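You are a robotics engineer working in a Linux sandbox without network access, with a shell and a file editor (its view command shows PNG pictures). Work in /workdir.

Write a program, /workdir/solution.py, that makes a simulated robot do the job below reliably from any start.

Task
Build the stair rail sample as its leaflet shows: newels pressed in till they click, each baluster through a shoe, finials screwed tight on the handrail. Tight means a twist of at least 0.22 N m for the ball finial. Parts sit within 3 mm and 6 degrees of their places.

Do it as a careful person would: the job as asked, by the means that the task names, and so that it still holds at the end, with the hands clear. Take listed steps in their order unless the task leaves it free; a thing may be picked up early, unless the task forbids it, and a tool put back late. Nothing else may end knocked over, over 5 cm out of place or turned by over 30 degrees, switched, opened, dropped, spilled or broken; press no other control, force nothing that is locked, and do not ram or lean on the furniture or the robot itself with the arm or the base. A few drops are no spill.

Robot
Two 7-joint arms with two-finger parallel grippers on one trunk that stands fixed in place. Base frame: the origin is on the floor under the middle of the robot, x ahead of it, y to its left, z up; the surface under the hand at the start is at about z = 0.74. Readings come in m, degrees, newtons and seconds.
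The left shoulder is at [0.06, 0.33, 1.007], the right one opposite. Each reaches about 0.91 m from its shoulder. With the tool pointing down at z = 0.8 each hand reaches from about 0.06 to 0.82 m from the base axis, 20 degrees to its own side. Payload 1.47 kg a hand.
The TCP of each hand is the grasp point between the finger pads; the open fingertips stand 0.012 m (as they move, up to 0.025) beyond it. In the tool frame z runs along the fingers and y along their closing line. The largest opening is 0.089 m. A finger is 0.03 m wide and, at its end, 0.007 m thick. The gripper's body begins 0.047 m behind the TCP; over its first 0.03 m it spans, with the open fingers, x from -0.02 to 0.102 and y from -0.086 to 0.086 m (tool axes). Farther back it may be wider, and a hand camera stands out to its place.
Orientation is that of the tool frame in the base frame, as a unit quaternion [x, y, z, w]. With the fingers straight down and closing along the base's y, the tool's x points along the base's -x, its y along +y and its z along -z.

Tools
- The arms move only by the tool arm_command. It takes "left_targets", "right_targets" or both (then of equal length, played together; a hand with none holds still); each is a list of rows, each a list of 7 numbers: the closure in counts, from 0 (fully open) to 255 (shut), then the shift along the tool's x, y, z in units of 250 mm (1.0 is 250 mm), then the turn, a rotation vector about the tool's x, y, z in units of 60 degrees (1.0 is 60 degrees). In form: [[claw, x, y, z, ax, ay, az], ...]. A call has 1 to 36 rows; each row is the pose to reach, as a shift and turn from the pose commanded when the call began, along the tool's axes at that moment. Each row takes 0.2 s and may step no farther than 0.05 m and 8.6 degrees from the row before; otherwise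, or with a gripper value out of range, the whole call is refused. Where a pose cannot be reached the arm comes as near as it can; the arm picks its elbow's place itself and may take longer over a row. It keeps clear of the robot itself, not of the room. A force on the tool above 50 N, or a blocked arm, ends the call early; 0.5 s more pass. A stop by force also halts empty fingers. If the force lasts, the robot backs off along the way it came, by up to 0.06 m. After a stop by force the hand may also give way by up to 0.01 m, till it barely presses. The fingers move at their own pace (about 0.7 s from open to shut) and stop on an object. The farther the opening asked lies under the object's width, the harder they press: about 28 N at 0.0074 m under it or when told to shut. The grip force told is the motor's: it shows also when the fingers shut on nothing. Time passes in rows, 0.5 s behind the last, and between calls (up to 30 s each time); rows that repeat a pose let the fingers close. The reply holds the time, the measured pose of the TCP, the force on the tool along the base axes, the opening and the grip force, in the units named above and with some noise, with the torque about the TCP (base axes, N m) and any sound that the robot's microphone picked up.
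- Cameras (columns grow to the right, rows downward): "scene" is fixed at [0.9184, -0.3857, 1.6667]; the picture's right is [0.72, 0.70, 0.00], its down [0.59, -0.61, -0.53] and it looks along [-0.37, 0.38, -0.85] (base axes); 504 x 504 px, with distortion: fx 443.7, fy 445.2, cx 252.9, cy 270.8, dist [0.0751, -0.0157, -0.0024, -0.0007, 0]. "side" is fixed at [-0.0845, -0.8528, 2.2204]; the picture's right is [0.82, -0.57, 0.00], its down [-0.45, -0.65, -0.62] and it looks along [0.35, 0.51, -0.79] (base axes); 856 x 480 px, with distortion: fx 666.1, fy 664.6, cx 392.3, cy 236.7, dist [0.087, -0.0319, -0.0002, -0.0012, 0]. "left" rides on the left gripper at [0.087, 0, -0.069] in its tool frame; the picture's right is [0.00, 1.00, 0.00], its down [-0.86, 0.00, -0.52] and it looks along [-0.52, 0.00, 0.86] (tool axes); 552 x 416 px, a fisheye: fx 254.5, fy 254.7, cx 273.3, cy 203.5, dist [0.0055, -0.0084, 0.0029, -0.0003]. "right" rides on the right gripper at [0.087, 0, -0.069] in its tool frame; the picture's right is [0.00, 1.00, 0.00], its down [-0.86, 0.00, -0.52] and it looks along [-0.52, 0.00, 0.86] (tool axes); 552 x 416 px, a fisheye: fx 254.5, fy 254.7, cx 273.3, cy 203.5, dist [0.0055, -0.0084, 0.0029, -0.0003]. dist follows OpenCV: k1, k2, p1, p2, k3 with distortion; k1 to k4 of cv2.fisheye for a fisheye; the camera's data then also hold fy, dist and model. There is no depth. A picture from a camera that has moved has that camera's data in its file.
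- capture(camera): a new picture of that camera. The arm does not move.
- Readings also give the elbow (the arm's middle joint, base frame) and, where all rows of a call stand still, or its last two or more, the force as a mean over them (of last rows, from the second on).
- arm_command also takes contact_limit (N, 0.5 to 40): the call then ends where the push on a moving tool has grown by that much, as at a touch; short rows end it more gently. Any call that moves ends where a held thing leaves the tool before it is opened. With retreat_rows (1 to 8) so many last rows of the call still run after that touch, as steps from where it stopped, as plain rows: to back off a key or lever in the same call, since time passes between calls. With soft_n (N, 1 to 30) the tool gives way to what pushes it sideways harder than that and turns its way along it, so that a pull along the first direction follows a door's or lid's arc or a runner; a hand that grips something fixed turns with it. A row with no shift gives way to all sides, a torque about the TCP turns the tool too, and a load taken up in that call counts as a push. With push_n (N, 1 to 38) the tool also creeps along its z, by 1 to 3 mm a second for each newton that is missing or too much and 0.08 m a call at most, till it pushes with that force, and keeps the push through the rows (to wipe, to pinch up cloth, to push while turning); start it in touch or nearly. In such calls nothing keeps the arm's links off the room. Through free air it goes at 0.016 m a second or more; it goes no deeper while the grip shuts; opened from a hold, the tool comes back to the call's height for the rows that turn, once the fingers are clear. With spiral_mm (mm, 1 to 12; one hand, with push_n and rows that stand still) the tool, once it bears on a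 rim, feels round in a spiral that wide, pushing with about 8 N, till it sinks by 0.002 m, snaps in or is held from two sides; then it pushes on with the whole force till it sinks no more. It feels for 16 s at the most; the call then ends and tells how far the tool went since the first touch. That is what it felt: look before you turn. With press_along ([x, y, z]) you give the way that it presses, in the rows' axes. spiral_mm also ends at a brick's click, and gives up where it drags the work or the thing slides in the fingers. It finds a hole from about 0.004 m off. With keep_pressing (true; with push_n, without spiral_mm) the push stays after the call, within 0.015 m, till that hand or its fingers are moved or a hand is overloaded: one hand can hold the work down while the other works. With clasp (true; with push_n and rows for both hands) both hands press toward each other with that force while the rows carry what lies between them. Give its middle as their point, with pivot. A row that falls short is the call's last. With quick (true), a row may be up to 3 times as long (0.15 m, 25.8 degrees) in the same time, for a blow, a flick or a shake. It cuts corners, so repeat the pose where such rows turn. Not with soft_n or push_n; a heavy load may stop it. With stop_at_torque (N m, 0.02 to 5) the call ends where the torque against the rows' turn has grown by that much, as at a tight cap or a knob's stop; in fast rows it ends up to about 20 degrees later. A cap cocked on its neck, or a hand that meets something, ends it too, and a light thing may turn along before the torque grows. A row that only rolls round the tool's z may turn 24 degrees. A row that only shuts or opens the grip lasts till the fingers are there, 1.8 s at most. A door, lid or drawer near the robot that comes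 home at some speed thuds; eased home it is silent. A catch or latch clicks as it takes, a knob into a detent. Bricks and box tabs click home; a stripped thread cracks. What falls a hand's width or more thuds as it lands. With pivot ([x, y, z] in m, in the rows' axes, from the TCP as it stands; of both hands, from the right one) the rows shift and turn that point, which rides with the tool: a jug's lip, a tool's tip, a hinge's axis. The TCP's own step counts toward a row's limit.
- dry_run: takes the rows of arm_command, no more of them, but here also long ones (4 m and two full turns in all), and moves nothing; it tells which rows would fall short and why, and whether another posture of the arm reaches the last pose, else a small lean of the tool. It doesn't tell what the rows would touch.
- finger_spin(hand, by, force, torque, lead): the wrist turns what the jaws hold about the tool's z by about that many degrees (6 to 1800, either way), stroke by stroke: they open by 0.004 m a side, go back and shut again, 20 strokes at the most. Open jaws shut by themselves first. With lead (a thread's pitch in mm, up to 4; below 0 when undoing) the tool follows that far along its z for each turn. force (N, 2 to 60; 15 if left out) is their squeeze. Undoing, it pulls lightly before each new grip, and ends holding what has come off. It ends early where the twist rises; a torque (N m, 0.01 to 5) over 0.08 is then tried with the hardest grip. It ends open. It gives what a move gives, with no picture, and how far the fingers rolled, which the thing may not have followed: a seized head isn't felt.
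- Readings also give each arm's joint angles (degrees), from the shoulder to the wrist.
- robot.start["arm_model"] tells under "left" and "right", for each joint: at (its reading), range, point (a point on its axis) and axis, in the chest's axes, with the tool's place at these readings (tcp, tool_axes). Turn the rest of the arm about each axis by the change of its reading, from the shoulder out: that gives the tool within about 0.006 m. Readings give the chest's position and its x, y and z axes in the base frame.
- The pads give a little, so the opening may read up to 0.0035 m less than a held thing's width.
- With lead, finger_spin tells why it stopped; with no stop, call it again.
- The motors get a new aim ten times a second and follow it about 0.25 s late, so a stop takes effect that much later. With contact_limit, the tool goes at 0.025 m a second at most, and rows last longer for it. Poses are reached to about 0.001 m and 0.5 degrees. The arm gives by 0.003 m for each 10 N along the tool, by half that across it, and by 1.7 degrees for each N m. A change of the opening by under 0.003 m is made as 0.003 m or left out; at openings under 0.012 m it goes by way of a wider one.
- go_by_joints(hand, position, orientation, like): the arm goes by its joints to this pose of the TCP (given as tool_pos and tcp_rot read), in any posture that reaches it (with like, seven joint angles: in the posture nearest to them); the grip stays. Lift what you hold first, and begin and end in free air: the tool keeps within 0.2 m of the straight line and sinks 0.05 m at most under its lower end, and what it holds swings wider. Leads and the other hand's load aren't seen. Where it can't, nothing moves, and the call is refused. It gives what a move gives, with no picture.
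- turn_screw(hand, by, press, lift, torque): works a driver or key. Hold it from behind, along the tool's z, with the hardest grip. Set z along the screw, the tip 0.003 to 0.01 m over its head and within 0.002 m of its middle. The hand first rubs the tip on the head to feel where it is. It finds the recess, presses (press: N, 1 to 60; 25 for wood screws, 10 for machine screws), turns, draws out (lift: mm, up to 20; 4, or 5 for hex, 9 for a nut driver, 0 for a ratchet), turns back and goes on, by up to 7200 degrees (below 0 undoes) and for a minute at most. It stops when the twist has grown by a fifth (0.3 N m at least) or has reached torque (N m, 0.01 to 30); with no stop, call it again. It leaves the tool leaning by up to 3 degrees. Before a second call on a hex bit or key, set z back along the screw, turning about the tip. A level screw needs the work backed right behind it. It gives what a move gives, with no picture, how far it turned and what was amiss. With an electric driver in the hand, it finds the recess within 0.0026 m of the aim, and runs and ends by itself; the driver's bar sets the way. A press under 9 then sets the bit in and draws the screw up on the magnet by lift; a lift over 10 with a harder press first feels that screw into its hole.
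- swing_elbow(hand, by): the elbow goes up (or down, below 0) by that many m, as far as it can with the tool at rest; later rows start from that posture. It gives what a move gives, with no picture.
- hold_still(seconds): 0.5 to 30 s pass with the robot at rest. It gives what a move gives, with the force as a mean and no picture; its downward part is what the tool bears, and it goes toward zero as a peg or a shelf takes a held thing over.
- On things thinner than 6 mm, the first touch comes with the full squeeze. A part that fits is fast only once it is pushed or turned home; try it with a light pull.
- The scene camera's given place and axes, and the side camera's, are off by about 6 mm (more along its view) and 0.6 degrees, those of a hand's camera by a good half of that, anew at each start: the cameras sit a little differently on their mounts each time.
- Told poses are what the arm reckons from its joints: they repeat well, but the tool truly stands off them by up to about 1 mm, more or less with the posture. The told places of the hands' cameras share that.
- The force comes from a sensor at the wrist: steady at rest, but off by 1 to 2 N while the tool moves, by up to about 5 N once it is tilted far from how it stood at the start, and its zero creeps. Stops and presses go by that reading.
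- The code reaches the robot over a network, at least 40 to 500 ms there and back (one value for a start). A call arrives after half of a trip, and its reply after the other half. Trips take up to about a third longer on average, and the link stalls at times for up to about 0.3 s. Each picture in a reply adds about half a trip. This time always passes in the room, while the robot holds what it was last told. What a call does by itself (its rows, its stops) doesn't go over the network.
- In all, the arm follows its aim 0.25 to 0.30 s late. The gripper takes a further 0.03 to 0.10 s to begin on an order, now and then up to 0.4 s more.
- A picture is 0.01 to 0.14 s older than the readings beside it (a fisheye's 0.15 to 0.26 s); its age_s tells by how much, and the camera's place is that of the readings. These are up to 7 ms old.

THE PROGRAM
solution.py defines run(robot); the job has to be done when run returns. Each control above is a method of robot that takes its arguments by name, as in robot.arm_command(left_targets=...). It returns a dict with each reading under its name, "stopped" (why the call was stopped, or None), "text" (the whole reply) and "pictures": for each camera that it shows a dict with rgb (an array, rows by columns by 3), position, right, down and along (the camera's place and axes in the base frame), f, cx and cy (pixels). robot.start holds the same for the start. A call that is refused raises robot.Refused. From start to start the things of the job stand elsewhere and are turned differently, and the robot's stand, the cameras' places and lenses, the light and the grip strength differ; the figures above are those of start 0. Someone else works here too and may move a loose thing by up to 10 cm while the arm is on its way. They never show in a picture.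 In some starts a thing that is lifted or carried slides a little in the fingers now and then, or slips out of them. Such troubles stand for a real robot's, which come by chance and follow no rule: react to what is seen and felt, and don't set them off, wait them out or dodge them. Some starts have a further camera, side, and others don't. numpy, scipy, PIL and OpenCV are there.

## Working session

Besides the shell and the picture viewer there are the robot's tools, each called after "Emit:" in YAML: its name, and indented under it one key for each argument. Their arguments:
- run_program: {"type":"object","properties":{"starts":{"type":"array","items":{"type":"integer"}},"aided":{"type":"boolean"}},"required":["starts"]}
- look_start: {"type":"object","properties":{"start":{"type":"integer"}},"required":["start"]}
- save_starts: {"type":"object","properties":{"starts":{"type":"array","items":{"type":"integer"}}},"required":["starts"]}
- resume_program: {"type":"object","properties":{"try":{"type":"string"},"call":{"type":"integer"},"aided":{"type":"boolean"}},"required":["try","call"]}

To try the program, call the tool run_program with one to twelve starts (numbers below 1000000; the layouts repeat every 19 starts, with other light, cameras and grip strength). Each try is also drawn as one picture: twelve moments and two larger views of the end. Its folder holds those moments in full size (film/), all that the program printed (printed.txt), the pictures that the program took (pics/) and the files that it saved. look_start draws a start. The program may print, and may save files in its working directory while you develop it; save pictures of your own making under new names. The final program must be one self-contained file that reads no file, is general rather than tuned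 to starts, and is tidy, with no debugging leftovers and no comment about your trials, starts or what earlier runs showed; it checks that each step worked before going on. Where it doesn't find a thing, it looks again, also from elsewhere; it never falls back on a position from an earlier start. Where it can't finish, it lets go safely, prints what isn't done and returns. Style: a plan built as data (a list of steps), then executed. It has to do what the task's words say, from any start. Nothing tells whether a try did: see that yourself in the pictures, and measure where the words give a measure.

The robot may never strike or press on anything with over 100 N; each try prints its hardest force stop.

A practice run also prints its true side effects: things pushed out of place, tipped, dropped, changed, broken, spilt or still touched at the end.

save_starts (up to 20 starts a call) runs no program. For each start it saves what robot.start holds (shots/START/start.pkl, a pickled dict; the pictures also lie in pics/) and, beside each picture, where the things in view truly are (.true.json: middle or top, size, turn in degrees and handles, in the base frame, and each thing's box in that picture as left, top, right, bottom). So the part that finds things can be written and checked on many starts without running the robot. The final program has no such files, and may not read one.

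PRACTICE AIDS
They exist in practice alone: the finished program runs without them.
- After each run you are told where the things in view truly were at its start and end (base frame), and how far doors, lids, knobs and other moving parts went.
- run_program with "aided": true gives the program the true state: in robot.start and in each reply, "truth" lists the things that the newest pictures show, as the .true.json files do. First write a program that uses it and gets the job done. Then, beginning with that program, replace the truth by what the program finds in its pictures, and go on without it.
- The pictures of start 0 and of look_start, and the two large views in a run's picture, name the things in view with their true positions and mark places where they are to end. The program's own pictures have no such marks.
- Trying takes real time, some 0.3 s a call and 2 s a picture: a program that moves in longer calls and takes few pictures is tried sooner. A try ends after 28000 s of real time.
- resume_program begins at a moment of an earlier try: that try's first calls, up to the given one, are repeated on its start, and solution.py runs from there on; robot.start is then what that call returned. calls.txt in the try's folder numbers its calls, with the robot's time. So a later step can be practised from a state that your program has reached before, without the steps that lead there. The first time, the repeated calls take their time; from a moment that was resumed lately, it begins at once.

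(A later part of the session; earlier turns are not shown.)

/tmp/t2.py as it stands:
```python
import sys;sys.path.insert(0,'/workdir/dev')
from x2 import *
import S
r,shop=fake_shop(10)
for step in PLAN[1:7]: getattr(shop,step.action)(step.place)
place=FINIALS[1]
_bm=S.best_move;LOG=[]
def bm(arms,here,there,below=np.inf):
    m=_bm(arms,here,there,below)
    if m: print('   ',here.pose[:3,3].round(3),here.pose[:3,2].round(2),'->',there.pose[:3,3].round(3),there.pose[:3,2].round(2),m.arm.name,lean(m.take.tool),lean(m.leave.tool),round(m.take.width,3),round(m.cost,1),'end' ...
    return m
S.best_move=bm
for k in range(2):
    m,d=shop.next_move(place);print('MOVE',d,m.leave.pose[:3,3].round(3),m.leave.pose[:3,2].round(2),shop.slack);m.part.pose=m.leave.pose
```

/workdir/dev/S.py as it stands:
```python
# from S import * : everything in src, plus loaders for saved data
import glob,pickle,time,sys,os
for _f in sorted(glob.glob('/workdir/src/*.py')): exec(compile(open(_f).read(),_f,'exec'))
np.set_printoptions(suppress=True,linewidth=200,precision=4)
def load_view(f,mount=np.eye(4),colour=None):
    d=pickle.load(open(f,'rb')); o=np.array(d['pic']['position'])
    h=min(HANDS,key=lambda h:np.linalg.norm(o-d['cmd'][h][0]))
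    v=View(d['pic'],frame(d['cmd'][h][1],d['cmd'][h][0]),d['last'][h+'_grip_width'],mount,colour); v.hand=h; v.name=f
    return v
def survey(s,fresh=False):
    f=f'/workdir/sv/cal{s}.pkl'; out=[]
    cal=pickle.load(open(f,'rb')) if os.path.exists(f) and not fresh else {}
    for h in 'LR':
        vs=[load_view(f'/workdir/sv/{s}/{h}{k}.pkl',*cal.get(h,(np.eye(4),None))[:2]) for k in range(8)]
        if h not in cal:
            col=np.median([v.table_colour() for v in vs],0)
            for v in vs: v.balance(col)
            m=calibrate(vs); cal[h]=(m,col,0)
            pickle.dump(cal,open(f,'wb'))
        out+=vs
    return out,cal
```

```bash
cd /workdir; cat src/70_work.py
```

```text
# ---------------------------------------------------------------- the work

SURVEY = [(0.60, 0.36, 20), (0.66, 0.28, 90), (0.45, 0.30, 90), (0.58, 0.10, 180),
          (0.62, 0.42, 180), (0.66, 0.35, 270), (0.55, 0.12, 270), (0.45, 0.42, 270)]
# Steps across and along the fingers' closing line at which a part that catches is tried again.
PECKS = sorted(itertools.product(range(-4, 5), range(-2, 3)), key=lambda peck: peck[0] ** 2 + 2.5 * peck[1] ** 2)[1:31]
PECKS += [(way * steps, 0) for steps in range(5, 10) for way in (1, -1)]
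# With a smaller share of its edges borne out in a close view, a thing counts as gone.
LEAST_SHARE = defaultdict(lambda: 0.18, {BASE: 0.35, SHOE_RAIL: 0.45, HANDRAIL: 0.45, SHOE: 0.25,
                                         TWISTED: 0.1, KNUCKLE: 0.1})


def level_axes(tool):
    """Axes across the fingers' closing line, along it and upward."""
    across = unit(np.cross(tool[:3, 1], UP))
    return np.c_[across, np.cross(UP, across), UP]


class Workshop(Layout):
    """The two hands at work on the things on the table."""

    def __init__(self, robot):
        super().__init__([Hand(robot, name) for name in HANDS])
        self.mishaps = (Trouble, robot.Refused)

    def other(self, hand):
        return self.hands[hand is self.hands[0]]

    # ------------------------------------------------------------ getting about

    def room_for(self, hand):
        return room_of(self.without(hand.held), self.other(hand).boxes())

    def stop_at(self, hand, tools, margin=0.012):
        """The first of the tool poses that is within reach and clear of things, with a posture for it, or None."""
        room = self.room_for(hand)
        for tool, joints, strain in zip(tools, *hand.chain.postures(np.array(tools))):
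            if np.isfinite(strain) and hand.clearance(joints[None], hand.opening, room) > margin:
                return Stop(tool, joints)
        return None

    def travel(self, hand, stop):
        hand.travel(stop, self.room_for(hand))

    def park(self, hand):
        tool = tool_pose((0.30, 0.5 * hand.side, 1.1), 180)
        if distance(hand.tool, tool) > 0.02:
            self.travel(hand, Stop(tool, hand.chain.postures(tool[None])[0][0]))

    # ------------------------------------------------------------ looking

    def look_round(self, hand):
        """Views of the hand's half of the table, from other spots each time; the first ones calibrate its camera."""
        self.park(self.other(hand))
        views = []
        for x, y, yaw in SURVEY:
            aside = self.rng.uniform(-1, 1, 3) * (0.03, 0.05, 20) * (hand.colour is not None)
            x, y, yaw = np.array([x, y * hand.side, yaw * hand.side]) + aside
            tools = [tool_pose((x - back, y, z), yaw) for z in (1.04, 1.09) for back in (0, 0.04)]
            stop = self.stop_at(hand, tools, 0.02)
            if stop:
                self.travel(hand, stop)
                hand.open_to(WIDEST)
                views.append(hand.look())
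        if hand.colour is None:
            hand.colour = np.median([view.table_colour() for view in views], 0)
            for view in views:
                view.balance(hand.colour)
            hand.mount = calibrate(views)
        return views

    def look_at(self, hand, spots, yaw):
        """A view from above of each spot that the hand can get over; yaw is the turn of the tool it likes best."""
        stances = list(itertools.product((0.07, 0.12, 0.19, 0.26), (0, 25, -25), (0, 180, 90, 270)))
        views = []
        for spot in spots:
            stop = self.stop_at(hand, [tool_pose(spot, yaw + spin, tilt) @ shift(z=-height)
                                       for height, tilt, spin in stances])
            if stop:
                self.travel(hand, stop)
                views.append(hand.look())
        return views

    def look_aside(self, hand):
        """A view from a little beside where the hand is, or None; there a baluster's foot stands out from its shoe."""
        start = hand.aim
        for aside in (start @ shift(y=0.034), start @ shift(y=-0.034)):
            path = hand.chain.follow(hand.joints, line(start, aside))
            if path is not None and hand.clearance(path, hand.opening, self.room_for(hand), hand.load) > 0.008:
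                hand.move(aside)
                view = hand.look()
                hand.move(start)
                return view
        return None

    def look_everywhere(self):
        return [view for hand in self.hands for view in self.look_round(hand)]

    def search_for(self, lost=None):
        """Looks round, and seeks anew the lost part and whatever else is not clearly where it was."""
        views, doubtful = self.look_everywhere(), []
        for share, base in Search(views).candidates("base", BASE, [])[:1] if lost and lost.shape is BASE else []:
            if share > CONVINCING:
                lost.faint = distance(base.pose, lost.pose) < 0.004
                self.set_pose(lost, base.pose)
        for part in self.without(*self.named("base")):
            if part.seat is None or part is lost:
                pose, share, edges = self.refit(part, clearest(views, part.middle, 6), on_table(1.5, 1), search=False)
                if edges > 60 and (share < 0.5 or part is lost):
                    doubtful.append((share + 0.15, part))
                elif part.seat is None:
                    part.pose = pose
        self.parts = self.without(*(part for _, part in doubtful))
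        find_kit(views, self.parts, True, doubtful)
        for rail in self.loose_for(TOP[0], self.parts):
            rail.pose = right_side_up(rail.pose, views)

    def refit(self, part, views, free, pivot=None, search=True, sunk=0.0):
        """The part's pose as the views show it, the share of its edges that they bear out, and how many they show."""
        others = self.without(part)
        pose = fit(part.shape, shift(z=-sunk) @ part.pose, views, free, others, pivot, search)
        return pose, *support(part.shape, pose, views, others)

    def locate(self, part, views, free, search=True, check=True):
        """Corrects the pose of a part as far as the views show it; with check, it has to be there."""
        pose, share, edges = self.refit(part, views, free, search=search)
        if edges < 25:
            return
        if share >= LEAST_SHARE[part.shape] or not check:
            self.set_pose(part, pose)
        elif not part.faint:
            part.faint = True
            raise Lost(part)

    def measure_grip(self, hand, view):
        """Notices whether the held part has slid in the fingers.

        Of two readings, unslid and slid, one is believed; returns the step that makes up for the other one.
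        """
        part, is_bar = hand.held, hand.held.shape in (TWISTED, KNUCKLE)
        view = is_bar and self.look_aside(hand) or view
        part.pose, axes, pivot = view.tool @ hand.grip, view.tool[:3, :3], carry(view.tool, (0, 0, 0.01))
        close, share, _ = self.refit(part, [view], freedom((0.7, 0.3, 0.7), (0, 0.5, 0), axes), pivot, search=False)
        slid = [self.refit(part, [view], freedom((4, 0.3, 4), (0, 5, 0), axes), pivot, sunk=sunk)
                for sunk in (0, 0.012)]
        far, better, _ = max(slid, key=lambda reading: reading[1] - 3 * distance(reading[0], close))
        close = part.pose if is_bar else close
        believed, other = (far, close) if better > share + 0.1 else (close, far)
        hand.grip = inverse(view.tool) @ believed
        part.pose = hand.tool @ hand.grip
        return (believed - other)[:2, 3]

    def measure_seat(self, place, seat, views):
        """Where the part has to go: the seat, shifted as the parts that receive it stand off theirs."""
        self.locate(self.base, views, on_table(2.5, 0.7))
        pose = self.base.pose @ seat
        hosts = [part for part in self.parts if part.seat is not None and part.name.endswith(place.host)
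                 and abs(part.place.x - place.x) <= place.span]
        for host in hosts:
            self.locate(host, views, on_table(1, np.degrees(MM / max(host.shape.boxes[1][0, 0], 0.03))), check=False)
        if hosts:
            nominal = np.array([self.seat_of(host.place)[:2, 3] for host in hosts])
            found = np.array([host.pose[:3, 3] for host in hosts])
            along = found[-1] - found[0] if len(hosts) > 1 else hosts[0].pose[:3, 0]
            yaw = (np.degrees(np.arctan2(*(along @ pose[:3, :3])[1::-1])) + 45) % 90 - 45
            pose = shift(*found.mean(0)[:2]) @ turn("z", yaw) @ shift(*-nominal.mean(0)) @ pose
        return pose

    def inspect(self, part, views):
        """Makes sure that a part that was just built in is there, and that a shoe, which nothing guides, sits true."""
        seat = part.pose
        self.locate(part, views, on_table(2.5, 5) if part.shape is SHOE else on_table(1, 1))
        if part.shape is not SHOE:
            self.set_pose(part, seat)
        elif distance(part.pose, seat) > 0.0025 or angle_between(part.pose, seat) > 4:
            part.seat = None
            raise Trouble("the shoe stands off its hole")

    # ------------------------------------------------------------ taking and leaving

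    def take(self, hand, part, visit):
        grasp = inverse(visit.pose) @ visit.tool
        hand.open_to(visit.opening)
        ends = [carry(part.pose, part.shape.middle + (x * MM, 0, 0)) for x in HANDLING[part.shape].ends]
        views = self.look_at(hand, ends, yaw_of(visit.tool))
        self.travel(hand, visit.outside)
        self.locate(part, views + [hand.look()], on_table(2.5, 2.5, 0.6, part.leaning))
        tool, unladen = part.pose @ grasp, hand.torque
        hand.way_out = [tool @ inverse(visit.tool) @ visit.outside.tool]
        hand.move(hand.way_out[0])
        if not hand.move(tool, 0.004, contact_limit=8):
            raise Lost(part)
        try:
            self.pinch(hand, part, visit)
        except Lost:
            hand.open_to(visit.opening)
            raise
        part.seat, part.leaning = None, False
        hand.hold(part, visit._replace(pose=part.pose))
        hand.way_out = [visit.raised.tool @ inverse(visit.tool) @ tool]
        hand.back_out()
        if part.shape is HANDRAIL and np.linalg.norm(hand.torque - unladen) > 0.16:
            raise Lost(part, "is not held at its middle")

    def pinch(self, hand, part, visit):
        """Shuts the fingers on the part, and sees that they have it and where it has come to lie."""
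        hand.open_to(0)
        if not -0.004 < hand.opening - visit.width < (0.015 if visit.askew else 0.002):
            raise Lost(part)
        part.pose = part.pose @ turn("z", visit.askew)
        view, across = hand.look(), 5 if visit.askew else 0.7
        free = freedom((across, 1.5, 0.5 + part.leaning), (0, 2 * part.leaning, 2 * bool(visit.askew)),
                       level_axes(hand.tool))
        self.locate(part, [view], free, search=bool(visit.askew), check=not visit.askew)
        if part.shape is SHOE_RAIL and self.is_shifted(part, view):
            raise Lost(part)

    def is_shifted(self, rail, view):
        """Whether a rail whose ends are out of sight fits the view better with its holes shifted lengthwise."""
        others, free = self.without(rail), freedom((5, 0, 0), (0, 0, 0), rail.pose[:3, :3])
        poses = [fit(rail.shape, rail.pose @ shift(x * MM), [view], free, others) for x in range(-96, 97, 12)]
        shifted = [pose for pose in poses if distance(pose, rail.pose) > 0.005]
        return max(support(rail.shape, pose, [view], others)[0] for pose in shifted) \
            > support(rail.shape, rail.pose, [view], others)[0] + 0.04

    def lower(self, hand, pose, hint):
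        """Lowers the held part to the pose and tells whether it got there.

        Where the part catches, it feels for the way on: first by the hint, then in small steps all round.
        """
        handling, goal = HANDLING[hand.held.shape], pose @ inverse(hand.grip)
        hand.way_out = [shift(z=hand.aim[2, 3] - goal[2, 3]) @ goal]
        hand.move(hand.way_out[0], 0.005)
        pecks = handling.play * np.array(PECKS) @ level_axes(goal)[:2, :2].T
        spot, least = np.zeros(2), np.inf
        while True:
            hand.move(shift(*spot, -0.004) @ goal, 0.002, contact_limit=handling.touch)
            left = hand.tool[2, 3] - goal[2, 3]
            if left < least - 0.003:
                first = hint if np.isinf(least) else np.zeros(2)
                least, spots = left, [first] * int(np.linalg.norm(first - spot) > 0.0008) + list(spot + pecks)
            if left < handling.home or not spots:
                return left < handling.home
            spot = spots.pop(0)
            hand.play([shift(z=0.0025) @ hand.aim, shift(*spot, left + 0.0025) @ goal])

    def let_go(self, hand, visit):
        hand.held, hand.way_out = None, [hand.aim @ inverse(visit.tool) @ visit.outside.tool]
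        hand.open_to(visit.opening)
        hand.back_out()

    def put_down(self, hand, visit):
        part = hand.held
        self.travel(hand, visit.raised)
        self.lower(hand, visit.pose, self.measure_grip(hand, hand.look()))
        self.let_go(hand, visit)
        part.pose = righted(part.shape, visit.pose)

    def drag(self, part):
        """Draws a low part a little way into the open, with the shut fingertips pressed on its top or in its bore."""
        top, step = carry(part.pose, part.shape.corners)[:, 2].max(), shift(*self.roomiest_step(part))
        hand, room, down = self.hands[int(part.middle[1] < 0)], room_of(self.without(part)), shift(z=-0.028)
        tools = [tool_pose((*part.middle[:2], top + finger_tip(0) + 0.02), yaw) for yaw in range(0, 360, 30)]
        tools = [tool for tool in tools if np.min(hand_gaps(down @ np.array([tool, step @ tool]), 0, room)) > 0.002]
        self.park(self.other(hand))
        hand.open_to(0)
        stop = tools and top < TABLE + 0.07 and part.shape is not FINIAL and self.stop_at(hand, tools)
        if stop:
            self.travel(hand, stop)
            hand.way_out = [step @ stop.tool]
            is_on_top = not hand.move(down @ hand.aim, 0.003, contact_limit=4)
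            hand.move(step @ hand.aim, 0.003, **{"push_n" if is_on_top else "contact_limit": 18})
            hand.aim = hand.tool
            hand.back_out()

    def screw(self, hand):
        """Spins the finial in the hand down its stud and tells whether it is tight; one that binds early is undone."""
        hand.held, turned = None, 0
        for _ in range(8):
            reply = hand.robot.finger_spin(hand=hand.name, by=1800, torque=0.3, lead=1.25)
            hand.note(reply)
            turned += reply["fingers rolled"]
            if "torque" in str(hand.stopped):
                if turned > 1440:
                    return True
                hand.note(hand.robot.finger_spin(hand=hand.name, by=-turned - 180, lead=-1.25))
                turned = 0
        return False

    # ------------------------------------------------------------ the steps

    def survey(self, _):
        find_kit(self.look_everywhere(), self.parts)
        if len(self.parts) < KIT_SIZE:
            self.search_for()
        if not self.named("base"):
            raise Trouble("the base is not to be seen")
        self.mark_ground()

    def lay_ready(self, place):
        """Rearranges things till a part can be brought straight to the place; returns that move, or None."""
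        for _ in range(8):
            move, is_direct = self.next_move(place)
            if is_direct:
                move.part.place = place
                return move
            if not move:
                break
            self.park(self.other(move.arm))
            self.take(move.arm, move.part, move.take)
            self.put_down(move.arm, move.leave)
        return None

    def build_in(self, place):
        if self.built_at(place):
            return
        move = self.lay_ready(place)
        if not move:
            for part in self.loose_for(place, self.parts)[:1]:
                self.drag(part)
                raise Lost(part, "cannot be brought to its place as it lay")
            raise Trouble(f"no {place.name} is to be seen")
        part, hand, slide = move.part, move.arm, HANDLING[move.part.shape].slide
        seat = shift(z=-slide) @ inverse(self.base.pose) @ move.leave.pose
        self.park(self.other(hand))
        before = self.look_at(hand, [carry(self.base.pose, (x * MM, 0, z * MM)) for x, z in place.looks],
                              yaw_of(move.leave.tool))
        pose = self.measure_seat(place, seat, before) if before else None
        self.take(hand, part, move.take)
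        self.travel(hand, move.leave.raised)
        view = hand.look()
        hint = self.measure_grip(hand, view)
        pose = pose if before else self.measure_seat(place, seat, [view])
        if not self.lower(hand, shift(z=slide) @ pose, hint):
            raise Lost(part, "does not go in")
        is_fast = part.shape is not FINIAL or self.screw(hand)
        self.let_go(hand, move.leave)
        part.seat, part.pose = inverse(self.base.pose) @ pose, pose
        if not is_fast:
            raise Stuck("the finial does not get tight")
        self.inspect(part, [hand.look()])

    def press(self, place):
        """Presses a newel, with the fingertips on both sides of its stud, harder and harder till it clicks."""
        newel = self.built_at(place)
        tools = newel.pose @ np.array([tool_pose((0, 0, 0.27), yaw) for yaw in range(0, 360, 45)])
        strain, hand, above = min(((strain, hand, Stop(tool, joints)) for hand in self.hands
                                   for tool, joints, strain in zip(tools, *hand.chain.postures(tools))),
                                  key=lambda item: item[0] + distance(item[1].tool, item[2].tool))
        if np.isinf(strain):
            raise Stuck(f"the {newel.name} is out of reach")
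        self.park(self.other(hand))
        hand.open_to(0.014)
        self.travel(hand, above)
        self.locate(newel, [hand.look()], on_table(1, 1), check=False)
        hand.way_out = [shift(*newel.pose[:3, 3] + (0, 0, 0.27) - above.tool[:3, 3]) @ above.tool]
        on_top = shift(z=finger_tip(0.014) - 0.09) @ hand.way_out[0]
        hand.move(hand.way_out[0])
        rest = hand.force
        if not hand.move(shift(z=0.008) @ on_top, 0.004, contact_limit=6):
            raise Trouble(f"the fingers do not get past the stud of the {newel.name}")
        hand.move(shift(z=-0.003) @ on_top, 0.002, contact_limit=5)
        for _ in range(10):
            push = hand.force - rest
            if "snap" in hand.text or push[2] > 46:
                break
            hand.move(shift(*push[:2] / 4000, -np.clip((48 - push[2]) / 3000, 0.002, 0.008)) @ hand.aim, 0.001)
        clicked = "snap" in hand.text
        hand.back_out()
        if not clicked:
            raise Trouble(f"the {newel.name} did not click")

    # ------------------------------------------------------------ the plan

    def clear_hands(self):
        """Gets the hands out of tight places; what they hold goes back to where it came from."""
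        for hand in self.hands:
            hand.back_out()
            if hand.held:
                self.put_down(hand, hand.origin)
            elif hand.clearance(hand.joints[None], hand.opening, self.room_for(hand)) < 0.004:
                hand.move(shift(z=0.04) @ hand.aim @ shift(z=-0.02), 0.005, contact_limit=6)

    def work_through(self, plan):
        """Carries out the steps in their order and returns those that are not done."""
        done, failures, trouble = [], Counter(), None
        while len(done) < len(plan):
            step = next(step for step in plan if step not in done)
            try:
                if trouble:
                    self.clear_hands()
                    self.search_for(getattr(trouble, "part", None))
                    done = [step for step in done
                            if step.action in ("survey", "lay_ready") or self.built_at(step.place)]
                    trouble = None
                else:
                    getattr(self, step.action)(step.place)
                    done.append(step)
            except self.mishaps as new:
                print(f"Trouble at {step}: {new}")
                trouble = new
                failures[step] += 1
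                if failures[step] > getattr(new, "retries", 2):
                    break
        return [step for step in plan if step not in done]

    def set_down_here(self, hand):
        """Lowers what the hand holds straight down till it bears on something, and lets go of it there."""
        drop = carry(hand.held.pose, hand.held.shape.corners)[:, 2].min() - TABLE
        hand.way_out = [hand.aim]
        hand.move(shift(z=-drop) @ hand.aim, 0.004, contact_limit=4)
        hand.held = None
        hand.open_to(hand.origin.opening)

    def stand_clear(self):
        """Empties and parks the hands; what cannot be taken back to where it came from is set down on the spot."""
        for attempt in range(4):
            try:
                for hand in self.hands:
                    if hand.held and attempt > 1:
                        self.set_down_here(hand)
                self.clear_hands()
                for hand in self.hands:
                    self.park(hand)
                return
            except self.mishaps as trouble:
                print(f"Trouble in clearing the hands: {trouble}")


class Step(namedtuple("Step", "action place")):
    def __str__(self):
        where = f" {self.place.name} at {self.place.x} mm" if self.place else ""
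        return self.action.replace("_", " ") + where


# The leaflet's order. Before the balusters wall the table off, the later parts are laid ready.
PLAN = [Step("survey", None),
        *[Step("build_in", place) for place in RAIL + SHOES],
        *[Step("lay_ready", place) for place in FINIALS + TOP + SKIRTS + NEWELS],
        *[Step("build_in", place) for place in BALUSTERS],
        *[Step(action, place) for place in NEWELS for action in ("build_in", "press")],
        *[Step("build_in", place) for place in SKIRTS + TOP + FINIALS]]


def run(robot):
    shop = Workshop(robot)
    try:
        undone = shop.work_through(PLAN)
    finally:
        shop.stand_clear()
    print("Not done: " + "; ".join(map(str, undone)) if undone else "The stair rail sample is built.")
```

```bash
cd /workdir; export OMP_NUM_THREADS=1 OPENBLAS_NUM_THREADS=1; timeout 550 python3 /tmp/t2.py
```

```text
    [ 0.622 -0.069  0.74 ] [0. 0. 1.] -> [ 0.505 -0.165  0.97 ] [0. 0. 1.] right 0 0 0.035 1.6 end [0. 0. 1.]
    [ 0.632 -0.132  0.74 ] [0. 0. 1.] -> [ 0.505 -0.165  0.97 ] [0. 0. 1.] right 0 0 0.035 1.6 end [0. 0. 1.]
    [0.632 0.003 0.74 ] [0. 0. 1.] -> [ 0.505 -0.165  0.97 ] [0. 0. 1.] right 0 0 0.035 1.6 end [0. 0. 1.]
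    [ 0.506 -0.363  0.74 ] [0. 0. 1.] -> [ 0.505 -0.165  0.97 ] [0. 0. 1.] right 0 0 0.035 1.7 end [0. 0. 1.]
    [ 0.619 -0.086  0.74 ] [0. 0. 1.] -> [ 0.505 -0.165  0.97 ] [0. 0. 1.] right 0 0 0.035 1.6 end [0. 0. 1.]
    [ 0.488 -0.396  0.74 ] [0. 0. 1.] -> [ 0.505 -0.165  0.97 ] [0. 0. 1.] right 0 0 0.035 1.7 end [0. 0. 1.]
    [ 0.69  -0.047  0.74 ] [0. 0. 1.] -> [ 0.505 -0.165  0.97 ] [0. 0. 1.] right 0 0 0.035 1.6 end [0. 0. 1.]
    [ 0.669 -0.259  0.74 ] [0. 0. 1.] -> [ 0.505 -0.165  0.97 ] [0. 0. 1.] right 0 0 0.035 1.6 end [0. 0. 1.]
    [ 0.697 -0.162  0.74 ] [0. 0. 1.] -> [ 0.505 -0.165  0.97 ] [0. 0. 1.] right 0 0 0.035 1.7 end [0. 0. 1.]
    [ 0.62  -0.071  0.74 ] [0. 0. 1.] -> [ 0.505 -0.165  0.97 ] [0. 0. 1.] right 0 0 0.035 1.6 end [0. 0. 1.]
    [ 0.641 -0.095  0.74 ] [0. 0. 1.] -> [ 0.505 -0.165  0.97 ] [0. 0. 1.] right 0 0 0.035 1.6 end [0. 0. 1.]
    [0.423 0.282 0.74 ] [0. 0. 1.] -> [ 0.505 -0.165  0.97 ] [0. 0. 1.] right 0 0 0.035 1.8 end [0. 0. 1.]
    [0.435 0.278 0.74 ] [0. 0. 1.] -> [ 0.505 -0.165  0.97 ] [0. 0. 1.] right 0 0 0.035 1.8 end [0. 0. 1.]
    [ 0.478 -0.366  0.74 ] [0. 0. 1.] -> [ 0.505 -0.165  0.97 ] [0. 0. 1.] right 0 0 0.035 1.8 end [0. 0. 1.]
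    [ 0.62  -0.105  0.74 ] [0. 0. 1.] -> [ 0.505 -0.165  0.97 ] [0. 0. 1.] right 0 0 0.035 1.6 end [0. 0. 1.]
    [ 0.636 -0.187  0.74 ] [0. 0. 1.] -> [ 0.505 -0.165  0.97 ] [0. 0. 1.] right 0 0 0.035 1.6 end [0. 0. 1.]
    [ 0.629 -0.058  0.74 ] [0. 0. 1.] -> [ 0.505 -0.165  0.97 ] [0. 0. 1.] right 0 0 0.035 1.6 end [0. 0. 1.]
    [ 0.475 -0.42   0.74 ] [0. 0. 1.] -> [ 0.505 -0.165  0.97 ] [0. 0. 1.] right 0 0 0.035 1.8 end [0. 0. 1.]
    [0.401 0.274 0.74 ] [0. 0. 1.] -> [ 0.505 -0.165  0.97 ] [0. 0. 1.] right 0 0 0.035 1.6 end [0. 0. 1.]
    [ 0.652 -0.044  0.74 ] [0. 0. 1.] -> [ 0.505 -0.165  0.97 ] [0. 0. 1.] right 0 0 0.035 1.6 end [0. 0. 1.]
    [ 0.664 -0.143  0.74 ] [0. 0. 1.] -> [ 0.505 -0.165  0.97 ] [0. 0. 1.] right 0 0 0.035 1.6 end [0. 0. 1.]
    [ 0.621 -0.056  0.74 ] [0. 0. 1.] -> [ 0.505 -0.165  0.97 ] [0. 0. 1.] right 0 0 0.035 1.6 end [0. 0. 1.]
    [ 0.65  -0.027  0.74 ] [0. 0. 1.] -> [ 0.505 -0.165  0.97 ] [0. 0. 1.] right 0 0 0.035 1.6 end [0. 0. 1.]
    [ 0.532 -0.392  0.74 ] [0. 0. 1.] -> [ 0.505 -0.165  0.97 ] [0. 0. 1.] right 0 0 0.035 1.7 end [0. 0. 1.]
    [ 0.679 -0.012  0.74 ] [0. 0. 1.] -> [ 0.505 -0.165  0.97 ] [0. 0. 1.] right 0 0 0.035 1.6 end [0. 0. 1.]
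    [ 0.515 -0.35   0.74 ] [0. 0. 1.] -> [ 0.505 -0.165  0.97 ] [0. 0. 1.] right 0 0 0.035 1.7 end [0. 0. 1.]
    [ 0.698 -0.056  0.74 ] [0. 0. 1.] -> [ 0.505 -0.165  0.97 ] [0. 0. 1.] right 0 0 0.035 1.7 end [0. 0. 1.]
    [ 0.628 -0.072  0.74 ] [0. 0. 1.] -> [ 0.505 -0.165  0.97 ] [0. 0. 1.] right 0 0 0.035 1.6 end [0. 0. 1.]
    [0.415 0.283 0.74 ] [0. 0. 1.] -> [ 0.505 -0.165  0.97 ] [0. 0. 1.] right 0 0 0.035 1.8 end [0. 0. 1.]
    [ 0.644 -0.118  0.74 ] [0. 0. 1.] -> [ 0.505 -0.165  0.97 ] [0. 0. 1.] right 0 0 0.035 1.6 end [0. 0. 1.]
    [ 0.522 -0.401  0.74 ] [0. 0. 1.] -> [ 0.505 -0.165  0.97 ] [0. 0. 1.] right 0 0 0.035 1.6 end [0. 0. 1.]
    [ 0.625 -0.09   0.74 ] [0. 0. 1.] -> [ 0.505 -0.165  0.97 ] [0. 0. 1.] right 0 0 0.035 1.6 end [0. 0. 1.]
    [ 0.705 -0.014  0.74 ] [0. 0. 1.] -> [ 0.505 -0.165  0.97 ] [0. 0. 1.] right 0 0 0.035 2.1 end [0. 0. 1.]
    [ 0.681 -0.195  0.74 ] [0. 0. 1.] -> [ 0.505 -0.165  0.97 ] [0. 0. 1.] right 0 0 0.035 1.6 end [0. 0. 1.]
    [ 0.649 -0.034  0.74 ] [0. 0. 1.] -> [ 0.505 -0.165  0.97 ] [0. 0. 1.] right 0 0 0.035 1.6 end [0. 0. 1.]
    [ 0.564 -0.357  0.74 ] [0. 0. 1.] -> [ 0.505 -0.165  0.97 ] [0. 0. 1.] right 0 0 0.035 1.6 end [0. 0. 1.]
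    [ 0.632 -0.146  0.74 ] [0. 0. 1.] -> [ 0.505 -0.165  0.97 ] [0. 0. 1.] right 0 0 0.035 1.6 end [0. 0. 1.]
    [ 0.622 -0.097  0.74 ] [0. 0. 1.] -> [ 0.505 -0.165  0.97 ] [0. 0. 1.] right 0 0 0.035 1.6 end [0. 0. 1.]
    [ 0.65  -0.098  0.74 ] [0. 0. 1.] -> [ 0.505 -0.165  0.97 ] [0. 0. 1.] right 0 0 0.035 1.6 end [0. 0. 1.]
    [ 0.654 -0.109  0.74 ] [0. 0. 1.] -> [ 0.505 -0.165  0.97 ] [0. 0. 1.] right 0 0 0.035 1.6 end [0. 0. 1.]
    [ 0.498 -0.384  0.74 ] [0. 0. 1.] -> [ 0.505 -0.165  0.97 ] [0. 0. 1.] right 0 0 0.035 1.7 end [0. 0. 1.]
    [ 0.68  -0.038  0.74 ] [0. 0. 1.] -> [ 0.505 -0.165  0.97 ] [0. 0. 1.] right 0 0 0.035 1.6 end [0. 0. 1.]
    [ 0.627 -0.151  0.74 ] [0. 0. 1.] -> [ 0.505 -0.165  0.97 ] [0. 0. 1.] right 0 0 0.035 1.6 end [0. 0. 1.]
    [ 0.644 -0.016  0.74 ] [0. 0. 1.] -> [ 0.505 -0.165  0.97 ] [0. 0. 1.] right 0 0 0.035 1.6 end [0. 0. 1.]
    [ 0.535 -0.36   0.74 ] [0. 0. 1.] -> [ 0.505 -0.165  0.97 ] [0. 0. 1.] right 0 0 0.035 1.6 end [0. 0. 1.]
    [ 0.577 -0.345  0.74 ] [0. 0. 1.] -> [ 0.505 -0.165  0.97 ] [0. 0. 1.] right 0 0 0.035 1.6 end [0. 0. 1.]
    [ 0.7   -0.115  0.74 ] [0. 0. 1.] -> [ 0.505 -0.165  0.97 ] [0. 0. 1.] right 0 0 0.035 1.7 end [0. 0. 1.]
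    [ 0.686 -0.191  0.74 ] [0. 0. 1.] -> [ 0.505 -0.165  0.97 ] [0. 0. 1.] right 0 0 0.035 1.7 end [0. 0. 1.]
    [ 0.64  -0.068  0.74 ] [0. 0. 1.] -> [ 0.505 -0.165  0.97 ] [0. 0. 1.] right 0 0 0.035 1.6 end [0. 0. 1.]
    [0.634 0.003 0.74 ] [0. 0. 1.] -> [ 0.505 -0.165  0.97 ] [0. 0. 1.] right 0 0 0.035 1.6 end [0. 0. 1.]
    [ 0.68  -0.117  0.74 ] [0. 0. 1.] -> [ 0.505 -0.165  0.97 ] [0. 0. 1.] right 0 0 0.035 1.7 end [0. 0. 1.]
    [ 0.623 -0.037  0.74 ] [0. 0. 1.] -> [ 0.505 -0.165  0.97 ] [0. 0. 1.] right 0 0 0.035 1.6 end [0. 0. 1.]
    [ 0.683 -0.058  0.74 ] [0. 0. 1.] -> [ 0.505 -0.165  0.97 ] [0. 0. 1.] right 0 0 0.035 1.6 end [0. 0. 1.]
    [ 0.53  -0.361  0.74 ] [0. 0. 1.] -> [ 0.505 -0.165  0.97 ] [0. 0. 1.] right 0 0 0.035 1.6 end [0. 0. 1.]
    [ 0.693 -0.19   0.74 ] [0. 0. 1.] -> [ 0.505 -0.165  0.97 ] [0. 0. 1.] right 0 0 0.035 1.6 end [0. 0. 1.]
    [ 0.663 -0.064  0.74 ] [0. 0. 1.] -> [ 0.505 -0.165  0.97 ] [0. 0. 1.] right 0 0 0.035 1.6 end [0. 0. 1.]
    [ 0.654 -0.109  0.74 ] [0. 0. 1.] -> [ 0.654 -0.109  0.74 ] [0. 0. 1.] right 0 0 0.035 1.5 end [0. 0. 1.]
    [ 0.552 -0.367  0.74 ] [0. 0. 1.] -> [ 0.654 -0.109  0.74 ] [0. 0. 1.] right 0 0 0.035 1.6 end [0. 0. 1.]
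    [ 0.681 -0.044  0.74 ] [0. 0. 1.] -> [ 0.654 -0.109  0.74 ] [0. 0. 1.] right 5 5 0.035 1.6 end [0. 0. 1.]
    [0.683 0.129 0.74 ] [0. 0. 1.] -> [ 0.654 -0.109  0.74 ] [0. 0. 1.] left 15 15 0.035 1.9 end [0. 0. 1.]
    [ 0.618 -0.123  0.74 ] [0. 0. 1.] -> [ 0.654 -0.109  0.74 ] [0. 0. 1.] right 0 0 0.035 1.5 end [0. 0. 1.]
    [0.399 0.25  0.757] [-0.23  0.97  0.03] -> [ 0.654 -0.109  0.74 ] [0. 0. 1.] left 63 -25 0.035 4.6 end [0. 0. 1.]
    [ 0.611 -0.075  0.74 ] [0. 0. 1.] -> [ 0.654 -0.109  0.74 ] [0. 0. 1.] right 0 0 0.035 1.6 end [0. 0. 1.]
    [0.718 0.12  0.74 ] [0. 0. 1.] -> [ 0.654 -0.109  0.74 ] [0. 0. 1.] left 10 10 0.035 1.9 end [0. 0. 1.]
    [ 0.681 -0.236  0.757] [-0.02  1.    0.03] -> [ 0.654 -0.109  0.74 ] [0. 0. 1.] left 68 -20 0.035 4.2 end [0. 0. 1.]
    [0.397 0.341 0.74 ] [0. 0. 1.] -> [ 0.654 -0.109  0.74 ] [0. 0. 1.] right 15 15 0.035 1.8 end [0. 0. 1.]
    [0.691 0.144 0.74 ] [0. 0. 1.] -> [ 0.654 -0.109  0.74 ] [0. 0. 1.] left 10 10 0.035 1.9 end [0. 0. 1.]
    [ 0.674 -0.038  0.74 ] [0. 0. 1.] -> [ 0.654 -0.109  0.74 ] [0. 0. 1.] right 0 0 0.035 1.6 end [0. 0. 1.]
    [ 0.664 -0.202  0.757] [0.07 1.   0.03] -> [ 0.654 -0.109  0.74 ] [0. 0. 1.] left -38 50 0.035 3.3 end [0. 0. 1.]
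    [0.755 0.25  0.757] [-0.82  0.58  0.03] -> [ 0.664 -0.202  0.757] [0.07 1.   0.03] left 2 30 0.052 6.0 end [0.07 1.   0.03]
    [ 0.65  -0.013  0.74 ] [0. 0. 1.] -> [ 0.654 -0.109  0.74 ] [0. 0. 1.] right 0 0 0.035 1.6 end [0. 0. 1.]
    [ 0.455 -0.368  0.74 ] [0. 0. 1.] -> [ 0.654 -0.109  0.74 ] [0. 0. 1.] right -5 -5 0.035 1.8 end [0. 0. 1.]
    [ 0.619 -0.167  0.757] [0.41 0.91 0.03] -> [ 0.654 -0.109  0.74 ] [0. 0. 1.] left -38 50 0.035 3.4 end [0. 0. 1.]
    [0.755 0.25  0.757] [-0.82  0.58  0.03] -> [ 0.619 -0.167  0.757] [0.41 0.91 0.03] left -10 20 0.052 5.4 end [0.41 0.91 0.03]
    [ 0.691 -0.219  0.74 ] [0. 0. 1.] -> [ 0.654 -0.109  0.74 ] [0. 0. 1.] right 0 0 0.035 1.5 end [0. 0. 1.]
    [ 0.666 -0.116  0.74 ] [0. 0. 1.] -> [ 0.654 -0.109  0.74 ] [0. 0. 1.] right 0 0 0.035 1.6 end [0. 0. 1.]
    [ 0.674 -0.025  0.74 ] [0. 0. 1.] -> [ 0.654 -0.109  0.74 ] [0. 0. 1.] right 0 0 0.035 1.6 end [0. 0. 1.]
    [0.624 0.139 0.74 ] [0. 0. 1.] -> [ 0.654 -0.109  0.74 ] [0. 0. 1.] right 15 15 0.035 1.9 end [0. 0. 1.]
    [ 0.508 -0.402  0.74 ] [0. 0. 1.] -> [ 0.654 -0.109  0.74 ] [0. 0. 1.] right -5 -5 0.035 1.7 end [0. 0. 1.]
MOVE False [ 0.619 -0.167  0.757] [0.41 0.91 0.03] 0.0
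    [ 0.654 -0.109  0.74 ] [0. 0. 1.] -> [ 0.505 -0.165  0.97 ] [0. 0. 1.] right 0 0 0.035 1.6 end [0. 0. 1.]
    [ 0.666 -0.03   0.74 ] [0. 0. 1.] -> [ 0.505 -0.165  0.97 ] [0. 0. 1.] right 0 0 0.035 1.6 end [0. 0. 1.]
    [ 0.673 -0.233  0.74 ] [0. 0. 1.] -> [ 0.505 -0.165  0.97 ] [0. 0. 1.] right 0 0 0.035 1.7 end [0. 0. 1.]
    [ 0.516 -0.405  0.74 ] [0. 0. 1.] -> [ 0.505 -0.165  0.97 ] [0. 0. 1.] right 0 0 0.035 1.7 end [0. 0. 1.]
    [ 0.685 -0.138  0.74 ] [0. 0. 1.] -> [ 0.505 -0.165  0.97 ] [0. 0. 1.] right 0 0 0.035 1.7 end [0. 0. 1.]
    [ 0.531 -0.377  0.74 ] [0. 0. 1.] -> [ 0.505 -0.165  0.97 ] [0. 0. 1.] right 0 0 0.035 1.6 end [0. 0. 1.]
    [ 0.684 -0.046  0.74 ] [0. 0. 1.] -> [ 0.505 -0.165  0.97 ] [0. 0. 1.] right 0 0 0.035 1.7 end [0. 0. 1.]
    [ 0.638 -0.133  0.74 ] [0. 0. 1.] -> [ 0.505 -0.165  0.97 ] [0. 0. 1.] right 0 0 0.035 1.6 end [0. 0. 1.]
    [ 0.651 -0.003  0.74 ] [0. 0. 1.] -> [ 0.505 -0.165  0.97 ] [0. 0. 1.] right 0 0 0.035 1.6 end [0. 0. 1.]
    [0.392 0.28  0.74 ] [0. 0. 1.] -> [ 0.505 -0.165  0.97 ] [0. 0. 1.] right 0 0 0.035 1.7 end [0. 0. 1.]
    [ 0.481 -0.428  0.74 ] [0. 0. 1.] -> [ 0.505 -0.165  0.97 ] [0. 0. 1.] right 0 0 0.035 1.7 end [0. 0. 1.]
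    [ 0.657 -0.063  0.74 ] [0. 0. 1.] -> [ 0.505 -0.165  0.97 ] [0. 0. 1.] right 0 0 0.035 1.6 end [0. 0. 1.]
    [ 0.669 -0.26   0.74 ] [0. 0. 1.] -> [ 0.505 -0.165  0.97 ] [0. 0. 1.] right 0 0 0.035 1.6 end [0. 0. 1.]
    [ 0.65 -0.11  0.74] [0. 0. 1.] -> [ 0.505 -0.165  0.97 ] [0. 0. 1.] right 0 0 0.035 1.6 end [0. 0. 1.]
    [ 0.648 -0.176  0.74 ] [0. 0. 1.] -> [ 0.505 -0.165  0.97 ] [0. 0. 1.] right 0 0 0.035 1.6 end [0. 0. 1.]
    [ 0.623 -0.065  0.74 ] [0. 0. 1.] -> [ 0.505 -0.165  0.97 ] [0. 0. 1.] right 0 0 0.035 1.6 end [0. 0. 1.]
    [ 0.687 -0.15   0.74 ] [0. 0. 1.] -> [ 0.505 -0.165  0.97 ] [0. 0. 1.] right 0 0 0.035 1.7 end [0. 0. 1.]
    [0.41  0.286 0.74 ] [0. 0. 1.] -> [ 0.505 -0.165  0.97 ] [0. 0. 1.] right 0 0 0.035 1.8 end [0. 0. 1.]
    [ 0.672 -0.018  0.74 ] [0. 0. 1.] -> [ 0.505 -0.165  0.97 ] [0. 0. 1.] right 0 0 0.035 1.6 end [0. 0. 1.]
    [0.419 0.265 0.74 ] [0. 0. 1.] -> [ 0.505 -0.165  0.97 ] [0. 0. 1.] right 0 0 0.035 1.7 end [0. 0. 1.]
    [ 0.679 -0.087  0.74 ] [0. 0. 1.] -> [ 0.505 -0.165  0.97 ] [0. 0. 1.] right 0 0 0.035 1.6 end [0. 0. 1.]
    [ 0.69  -0.028  0.74 ] [0. 0. 1.] -> [ 0.505 -0.165  0.97 ] [0. 0. 1.] right 0 0 0.035 1.8 end [0. 0. 1.]
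    [ 0.7  -0.01  0.74] [0. 0. 1.] -> [ 0.505 -0.165  0.97 ] [0. 0. 1.] right 0 0 0.035 2.0 end [0. 0. 1.]
    [ 0.615 -0.105  0.74 ] [0. 0. 1.] -> [ 0.505 -0.165  0.97 ] [0. 0. 1.] right 0 0 0.035 1.6 end [0. 0. 1.]
    [ 0.472 -0.401  0.74 ] [0. 0. 1.] -> [ 0.505 -0.165  0.97 ] [0. 0. 1.] right 0 0 0.035 1.8 end [0. 0. 1.]
    [0.411 0.289 0.74 ] [0. 0. 1.] -> [ 0.505 -0.165  0.97 ] [0. 0. 1.] right 0 0 0.035 1.8 end [0. 0. 1.]
    [ 0.682 -0.123  0.74 ] [0. 0. 1.] -> [ 0.505 -0.165  0.97 ] [0. 0. 1.] right 0 0 0.035 1.7 end [0. 0. 1.]
    [0.397 0.295 0.74 ] [0. 0. 1.] -> [ 0.505 -0.165  0.97 ] [0. 0. 1.] right 0 0 0.035 1.8 end [0. 0. 1.]
    [ 0.667 -0.09   0.74 ] [0. 0. 1.] -> [ 0.505 -0.165  0.97 ] [0. 0. 1.] right 0 0 0.035 1.6 end [0. 0. 1.]
    [ 0.664 -0.199  0.74 ] [0. 0. 1.] -> [ 0.505 -0.165  0.97 ] [0. 0. 1.] right 0 0 0.035 1.6 end [0. 0. 1.]
    [ 0.459 -0.352  0.74 ] [0. 0. 1.] -> [ 0.505 -0.165  0.97 ] [0. 0. 1.] right 0 0 0.035 1.9 end [0. 0. 1.]
    [ 0.641 -0.099  0.74 ] [0. 0. 1.] -> [ 0.505 -0.165  0.97 ] [0. 0. 1.] right 0 0 0.035 1.6 end [0. 0. 1.]
    [ 0.677 -0.113  0.74 ] [0. 0. 1.] -> [ 0.505 -0.165  0.97 ] [0. 0. 1.] right 0 0 0.035 1.6 end [0. 0. 1.]
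    [ 0.628 -0.011  0.74 ] [0. 0. 1.] -> [ 0.505 -0.165  0.97 ] [0. 0. 1.] right 0 0 0.035 1.6 end [0. 0. 1.]
    [ 0.471 -0.385  0.74 ] [0. 0. 1.] -> [ 0.505 -0.165  0.97 ] [0. 0. 1.] right 0 0 0.035 1.8 end [0. 0. 1.]
    [ 0.685 -0.007  0.74 ] [0. 0. 1.] -> [ 0.505 -0.165  0.97 ] [0. 0. 1.] right 0 0 0.035 1.8 end [0. 0. 1.]
    [ 0.623 -0.013  0.74 ] [0. 0. 1.] -> [ 0.505 -0.165  0.97 ] [0. 0. 1.] right 0 0 0.035 1.6 end [0. 0. 1.]
    [ 0.505 -0.39   0.74 ] [0. 0. 1.] -> [ 0.505 -0.165  0.97 ] [0. 0. 1.] right 0 0 0.035 1.7 end [0. 0. 1.]
    [ 0.679 -0.064  0.74 ] [0. 0. 1.] -> [ 0.505 -0.165  0.97 ] [0. 0. 1.] right 0 0 0.035 1.7 end [0. 0. 1.]
    [ 0.627 -0.122  0.74 ] [0. 0. 1.] -> [ 0.505 -0.165  0.97 ] [0. 0. 1.] right 0 0 0.035 1.6 end [0. 0. 1.]
    [ 0.542 -0.354  0.74 ] [0. 0. 1.] -> [ 0.505 -0.165  0.97 ] [0. 0. 1.] right 0 0 0.035 1.6 end [0. 0. 1.]
    [ 0.626 -0.066  0.74 ] [0. 0. 1.] -> [ 0.505 -0.165  0.97 ] [0. 0. 1.] right 0 0 0.035 1.6 end [0. 0. 1.]
    [ 0.516 -0.363  0.74 ] [0. 0. 1.] -> [ 0.505 -0.165  0.97 ] [0. 0. 1.] right 0 0 0.035 1.7 end [0. 0. 1.]
    [ 0.476 -0.385  0.74 ] [0. 0. 1.] -> [ 0.505 -0.165  0.97 ] [0. 0. 1.] right 0 0 0.035 1.8 end [0. 0. 1.]
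    [ 0.674 -0.223  0.74 ] [0. 0. 1.] -> [ 0.505 -0.165  0.97 ] [0. 0. 1.] right 0 0 0.035 1.6 end [0. 0. 1.]
    [ 0.474 -0.381  0.74 ] [0. 0. 1.] -> [ 0.505 -0.165  0.97 ] [0. 0. 1.] right 0 0 0.035 1.8 end [0. 0. 1.]
    [ 0.642 -0.108  0.74 ] [0. 0. 1.] -> [ 0.505 -0.165  0.97 ] [0. 0. 1.] right 0 0 0.035 1.6 end [0. 0. 1.]
    [ 0.673 -0.085  0.74 ] [0. 0. 1.] -> [ 0.505 -0.165  0.97 ] [0. 0. 1.] right 0 0 0.035 1.7 end [0. 0. 1.]
    [0.424 0.256 0.74 ] [0. 0. 1.] -> [ 0.505 -0.165  0.97 ] [0. 0. 1.] right 0 0 0.035 1.6 end [0. 0. 1.]
    [ 0.629 -0.026  0.74 ] [0. 0. 1.] -> [ 0.505 -0.165  0.97 ] [0. 0. 1.] right 0 0 0.035 1.6 end [0. 0. 1.]
    [ 0.562 -0.367  0.74 ] [0. 0. 1.] -> [ 0.505 -0.165  0.97 ] [0. 0. 1.] right 0 0 0.035 1.6 end [0. 0. 1.]
    [ 0.526 -0.379  0.74 ] [0. 0. 1.] -> [ 0.505 -0.165  0.97 ] [0. 0. 1.] right 0 0 0.035 1.7 end [0. 0. 1.]
    [ 0.672 -0.123  0.74 ] [0. 0. 1.] -> [ 0.505 -0.165  0.97 ] [0. 0. 1.] right 0 0 0.035 1.7 end [0. 0. 1.]
    [ 0.491 -0.39   0.74 ] [0. 0. 1.] -> [ 0.505 -0.165  0.97 ] [0. 0. 1.] right 0 0 0.035 1.7 end [0. 0. 1.]
    [ 0.486 -0.422  0.74 ] [0. 0. 1.] -> [ 0.505 -0.165  0.97 ] [0. 0. 1.] right 0 0 0.035 1.7 end [0. 0. 1.]
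    [ 0.625 -0.003  0.74 ] [0. 0. 1.] -> [ 0.505 -0.165  0.97 ] [0. 0. 1.] right 0 0 0.035 1.6 end [0. 0. 1.]
    [ 0.46  -0.372  0.74 ] [0. 0. 1.] -> [ 0.505 -0.165  0.97 ] [0. 0. 1.] right 0 0 0.035 1.9 end [0. 0. 1.]
    [ 0.627 -0.173  0.74 ] [0. 0. 1.] -> [ 0.505 -0.165  0.97 ] [0. 0. 1.] right 0 0 0.035 1.6 end [0. 0. 1.]
    [ 0.654 -0.109  0.74 ] [0. 0. 1.] -> [ 0.654 -0.109  0.74 ] [0. 0. 1.] right 0 0 0.035 1.5 end [0. 0. 1.]
    [ 0.654 -0.109  0.74 ] [0. 0. 1.] -> [ 0.654 -0.109  0.74 ] [0. 0. 1.] right 0 0 0.035 1.5 end [0. 0. 1.]
    [ 0.618 -0.006  0.74 ] [0. 0. 1.] -> [ 0.654 -0.109  0.74 ] [0. 0. 1.] right 0 0 0.035 1.6 end [0. 0. 1.]
    [ 0.664 -0.037  0.74 ] [0. 0. 1.] -> [ 0.654 -0.109  0.74 ] [0. 0. 1.] right 0 0 0.035 1.6 end [0. 0. 1.]
    [ 0.672 -0.083  0.74 ] [0. 0. 1.] -> [ 0.654 -0.109  0.74 ] [0. 0. 1.] right 5 5 0.035 1.6 end [0. 0. 1.]
    [ 0.45  -0.354  0.74 ] [0. 0. 1.] -> [ 0.654 -0.109  0.74 ] [0. 0. 1.] right -5 -5 0.035 2.0 end [0. 0. 1.]
    [ 0.674 -0.069  0.74 ] [0. 0. 1.] -> [ 0.654 -0.109  0.74 ] [0. 0. 1.] right 5 5 0.035 1.6 end [0. 0. 1.]
    [ 0.637 -0.116  0.74 ] [0. 0. 1.] -> [ 0.654 -0.109  0.74 ] [0. 0. 1.] right 0 0 0.035 1.6 end [0. 0. 1.]
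    [ 0.699 -0.056  0.757] [-0.41  0.91  0.03] -> [ 0.654 -0.109  0.74 ] [0. 0. 1.] left -33 55 0.035 4.3 end [0. 0. 1.]
    [ 0.619 -0.167  0.757] [0.41 0.91 0.03] -> [ 0.699 -0.056  0.757] [-0.41  0.91  0.03] right -10 20 0.052 4.7 end [-0.41  0.91  0.03]
    [0.395 0.262 0.74 ] [0. 0. 1.] -> [ 0.654 -0.109  0.74 ] [0. 0. 1.] right 0 0 0.035 1.6 end [0. 0. 1.]
    [0.434 0.359 0.74 ] [0. 0. 1.] -> [ 0.654 -0.109  0.74 ] [0. 0. 1.] right 20 20 0.035 2.0 end [0. 0. 1.]
    [ 0.531 -0.354  0.74 ] [0. 0. 1.] -> [ 0.654 -0.109  0.74 ] [0. 0. 1.] right -5 -5 0.035 1.8 end [0. 0. 1.]
    [ 0.65  -0.071  0.74 ] [0. 0. 1.] -> [ 0.654 -0.109  0.74 ] [0. 0. 1.] right 0 0 0.035 1.5 end [0. 0. 1.]
    [ 0.654 -0.105  0.74 ] [0. 0. 1.] -> [ 0.654 -0.109  0.74 ] [0. 0. 1.] right 0 0 0.035 1.6 end [0. 0. 1.]
    [0.419 0.332 0.74 ] [0. 0. 1.] -> [ 0.654 -0.109  0.74 ] [0. 0. 1.] right 15 15 0.035 1.8 end [0. 0. 1.]
    [0.424 0.326 0.74 ] [0. 0. 1.] -> [ 0.654 -0.109  0.74 ] [0. 0. 1.] right 15 15 0.035 1.9 end [0. 0. 1.]
    [ 0.661 -0.196  0.74 ] [0. 0. 1.] -> [ 0.654 -0.109  0.74 ] [0. 0. 1.] right 0 0 0.035 1.5 end [0. 0. 1.]
    [ 0.484 -0.357  0.757] [ 0.3  -0.95  0.03] -> [ 0.654 -0.109  0.74 ] [0. 0. 1.] right 63 -25 0.035 3.3 end [0. 0. 1.]
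    [ 0.619 -0.167  0.757] [0.41 0.91 0.03] -> [ 0.484 -0.357  0.757] [ 0.3  -0.95  0.03] right 2 2 0.052 5.0 end [ 0.3  -0.95  0.03]
    [ 0.681 -0.217  0.757] [-0.1  -0.99  0.03] -> [ 0.654 -0.109  0.74 ] [0. 0. 1.] right 63 -25 0.035 4.0 end [0. 0. 1.]
MOVE False [ 0.484 -0.357  0.757] [ 0.3  -0.95  0.03] 0.0
```

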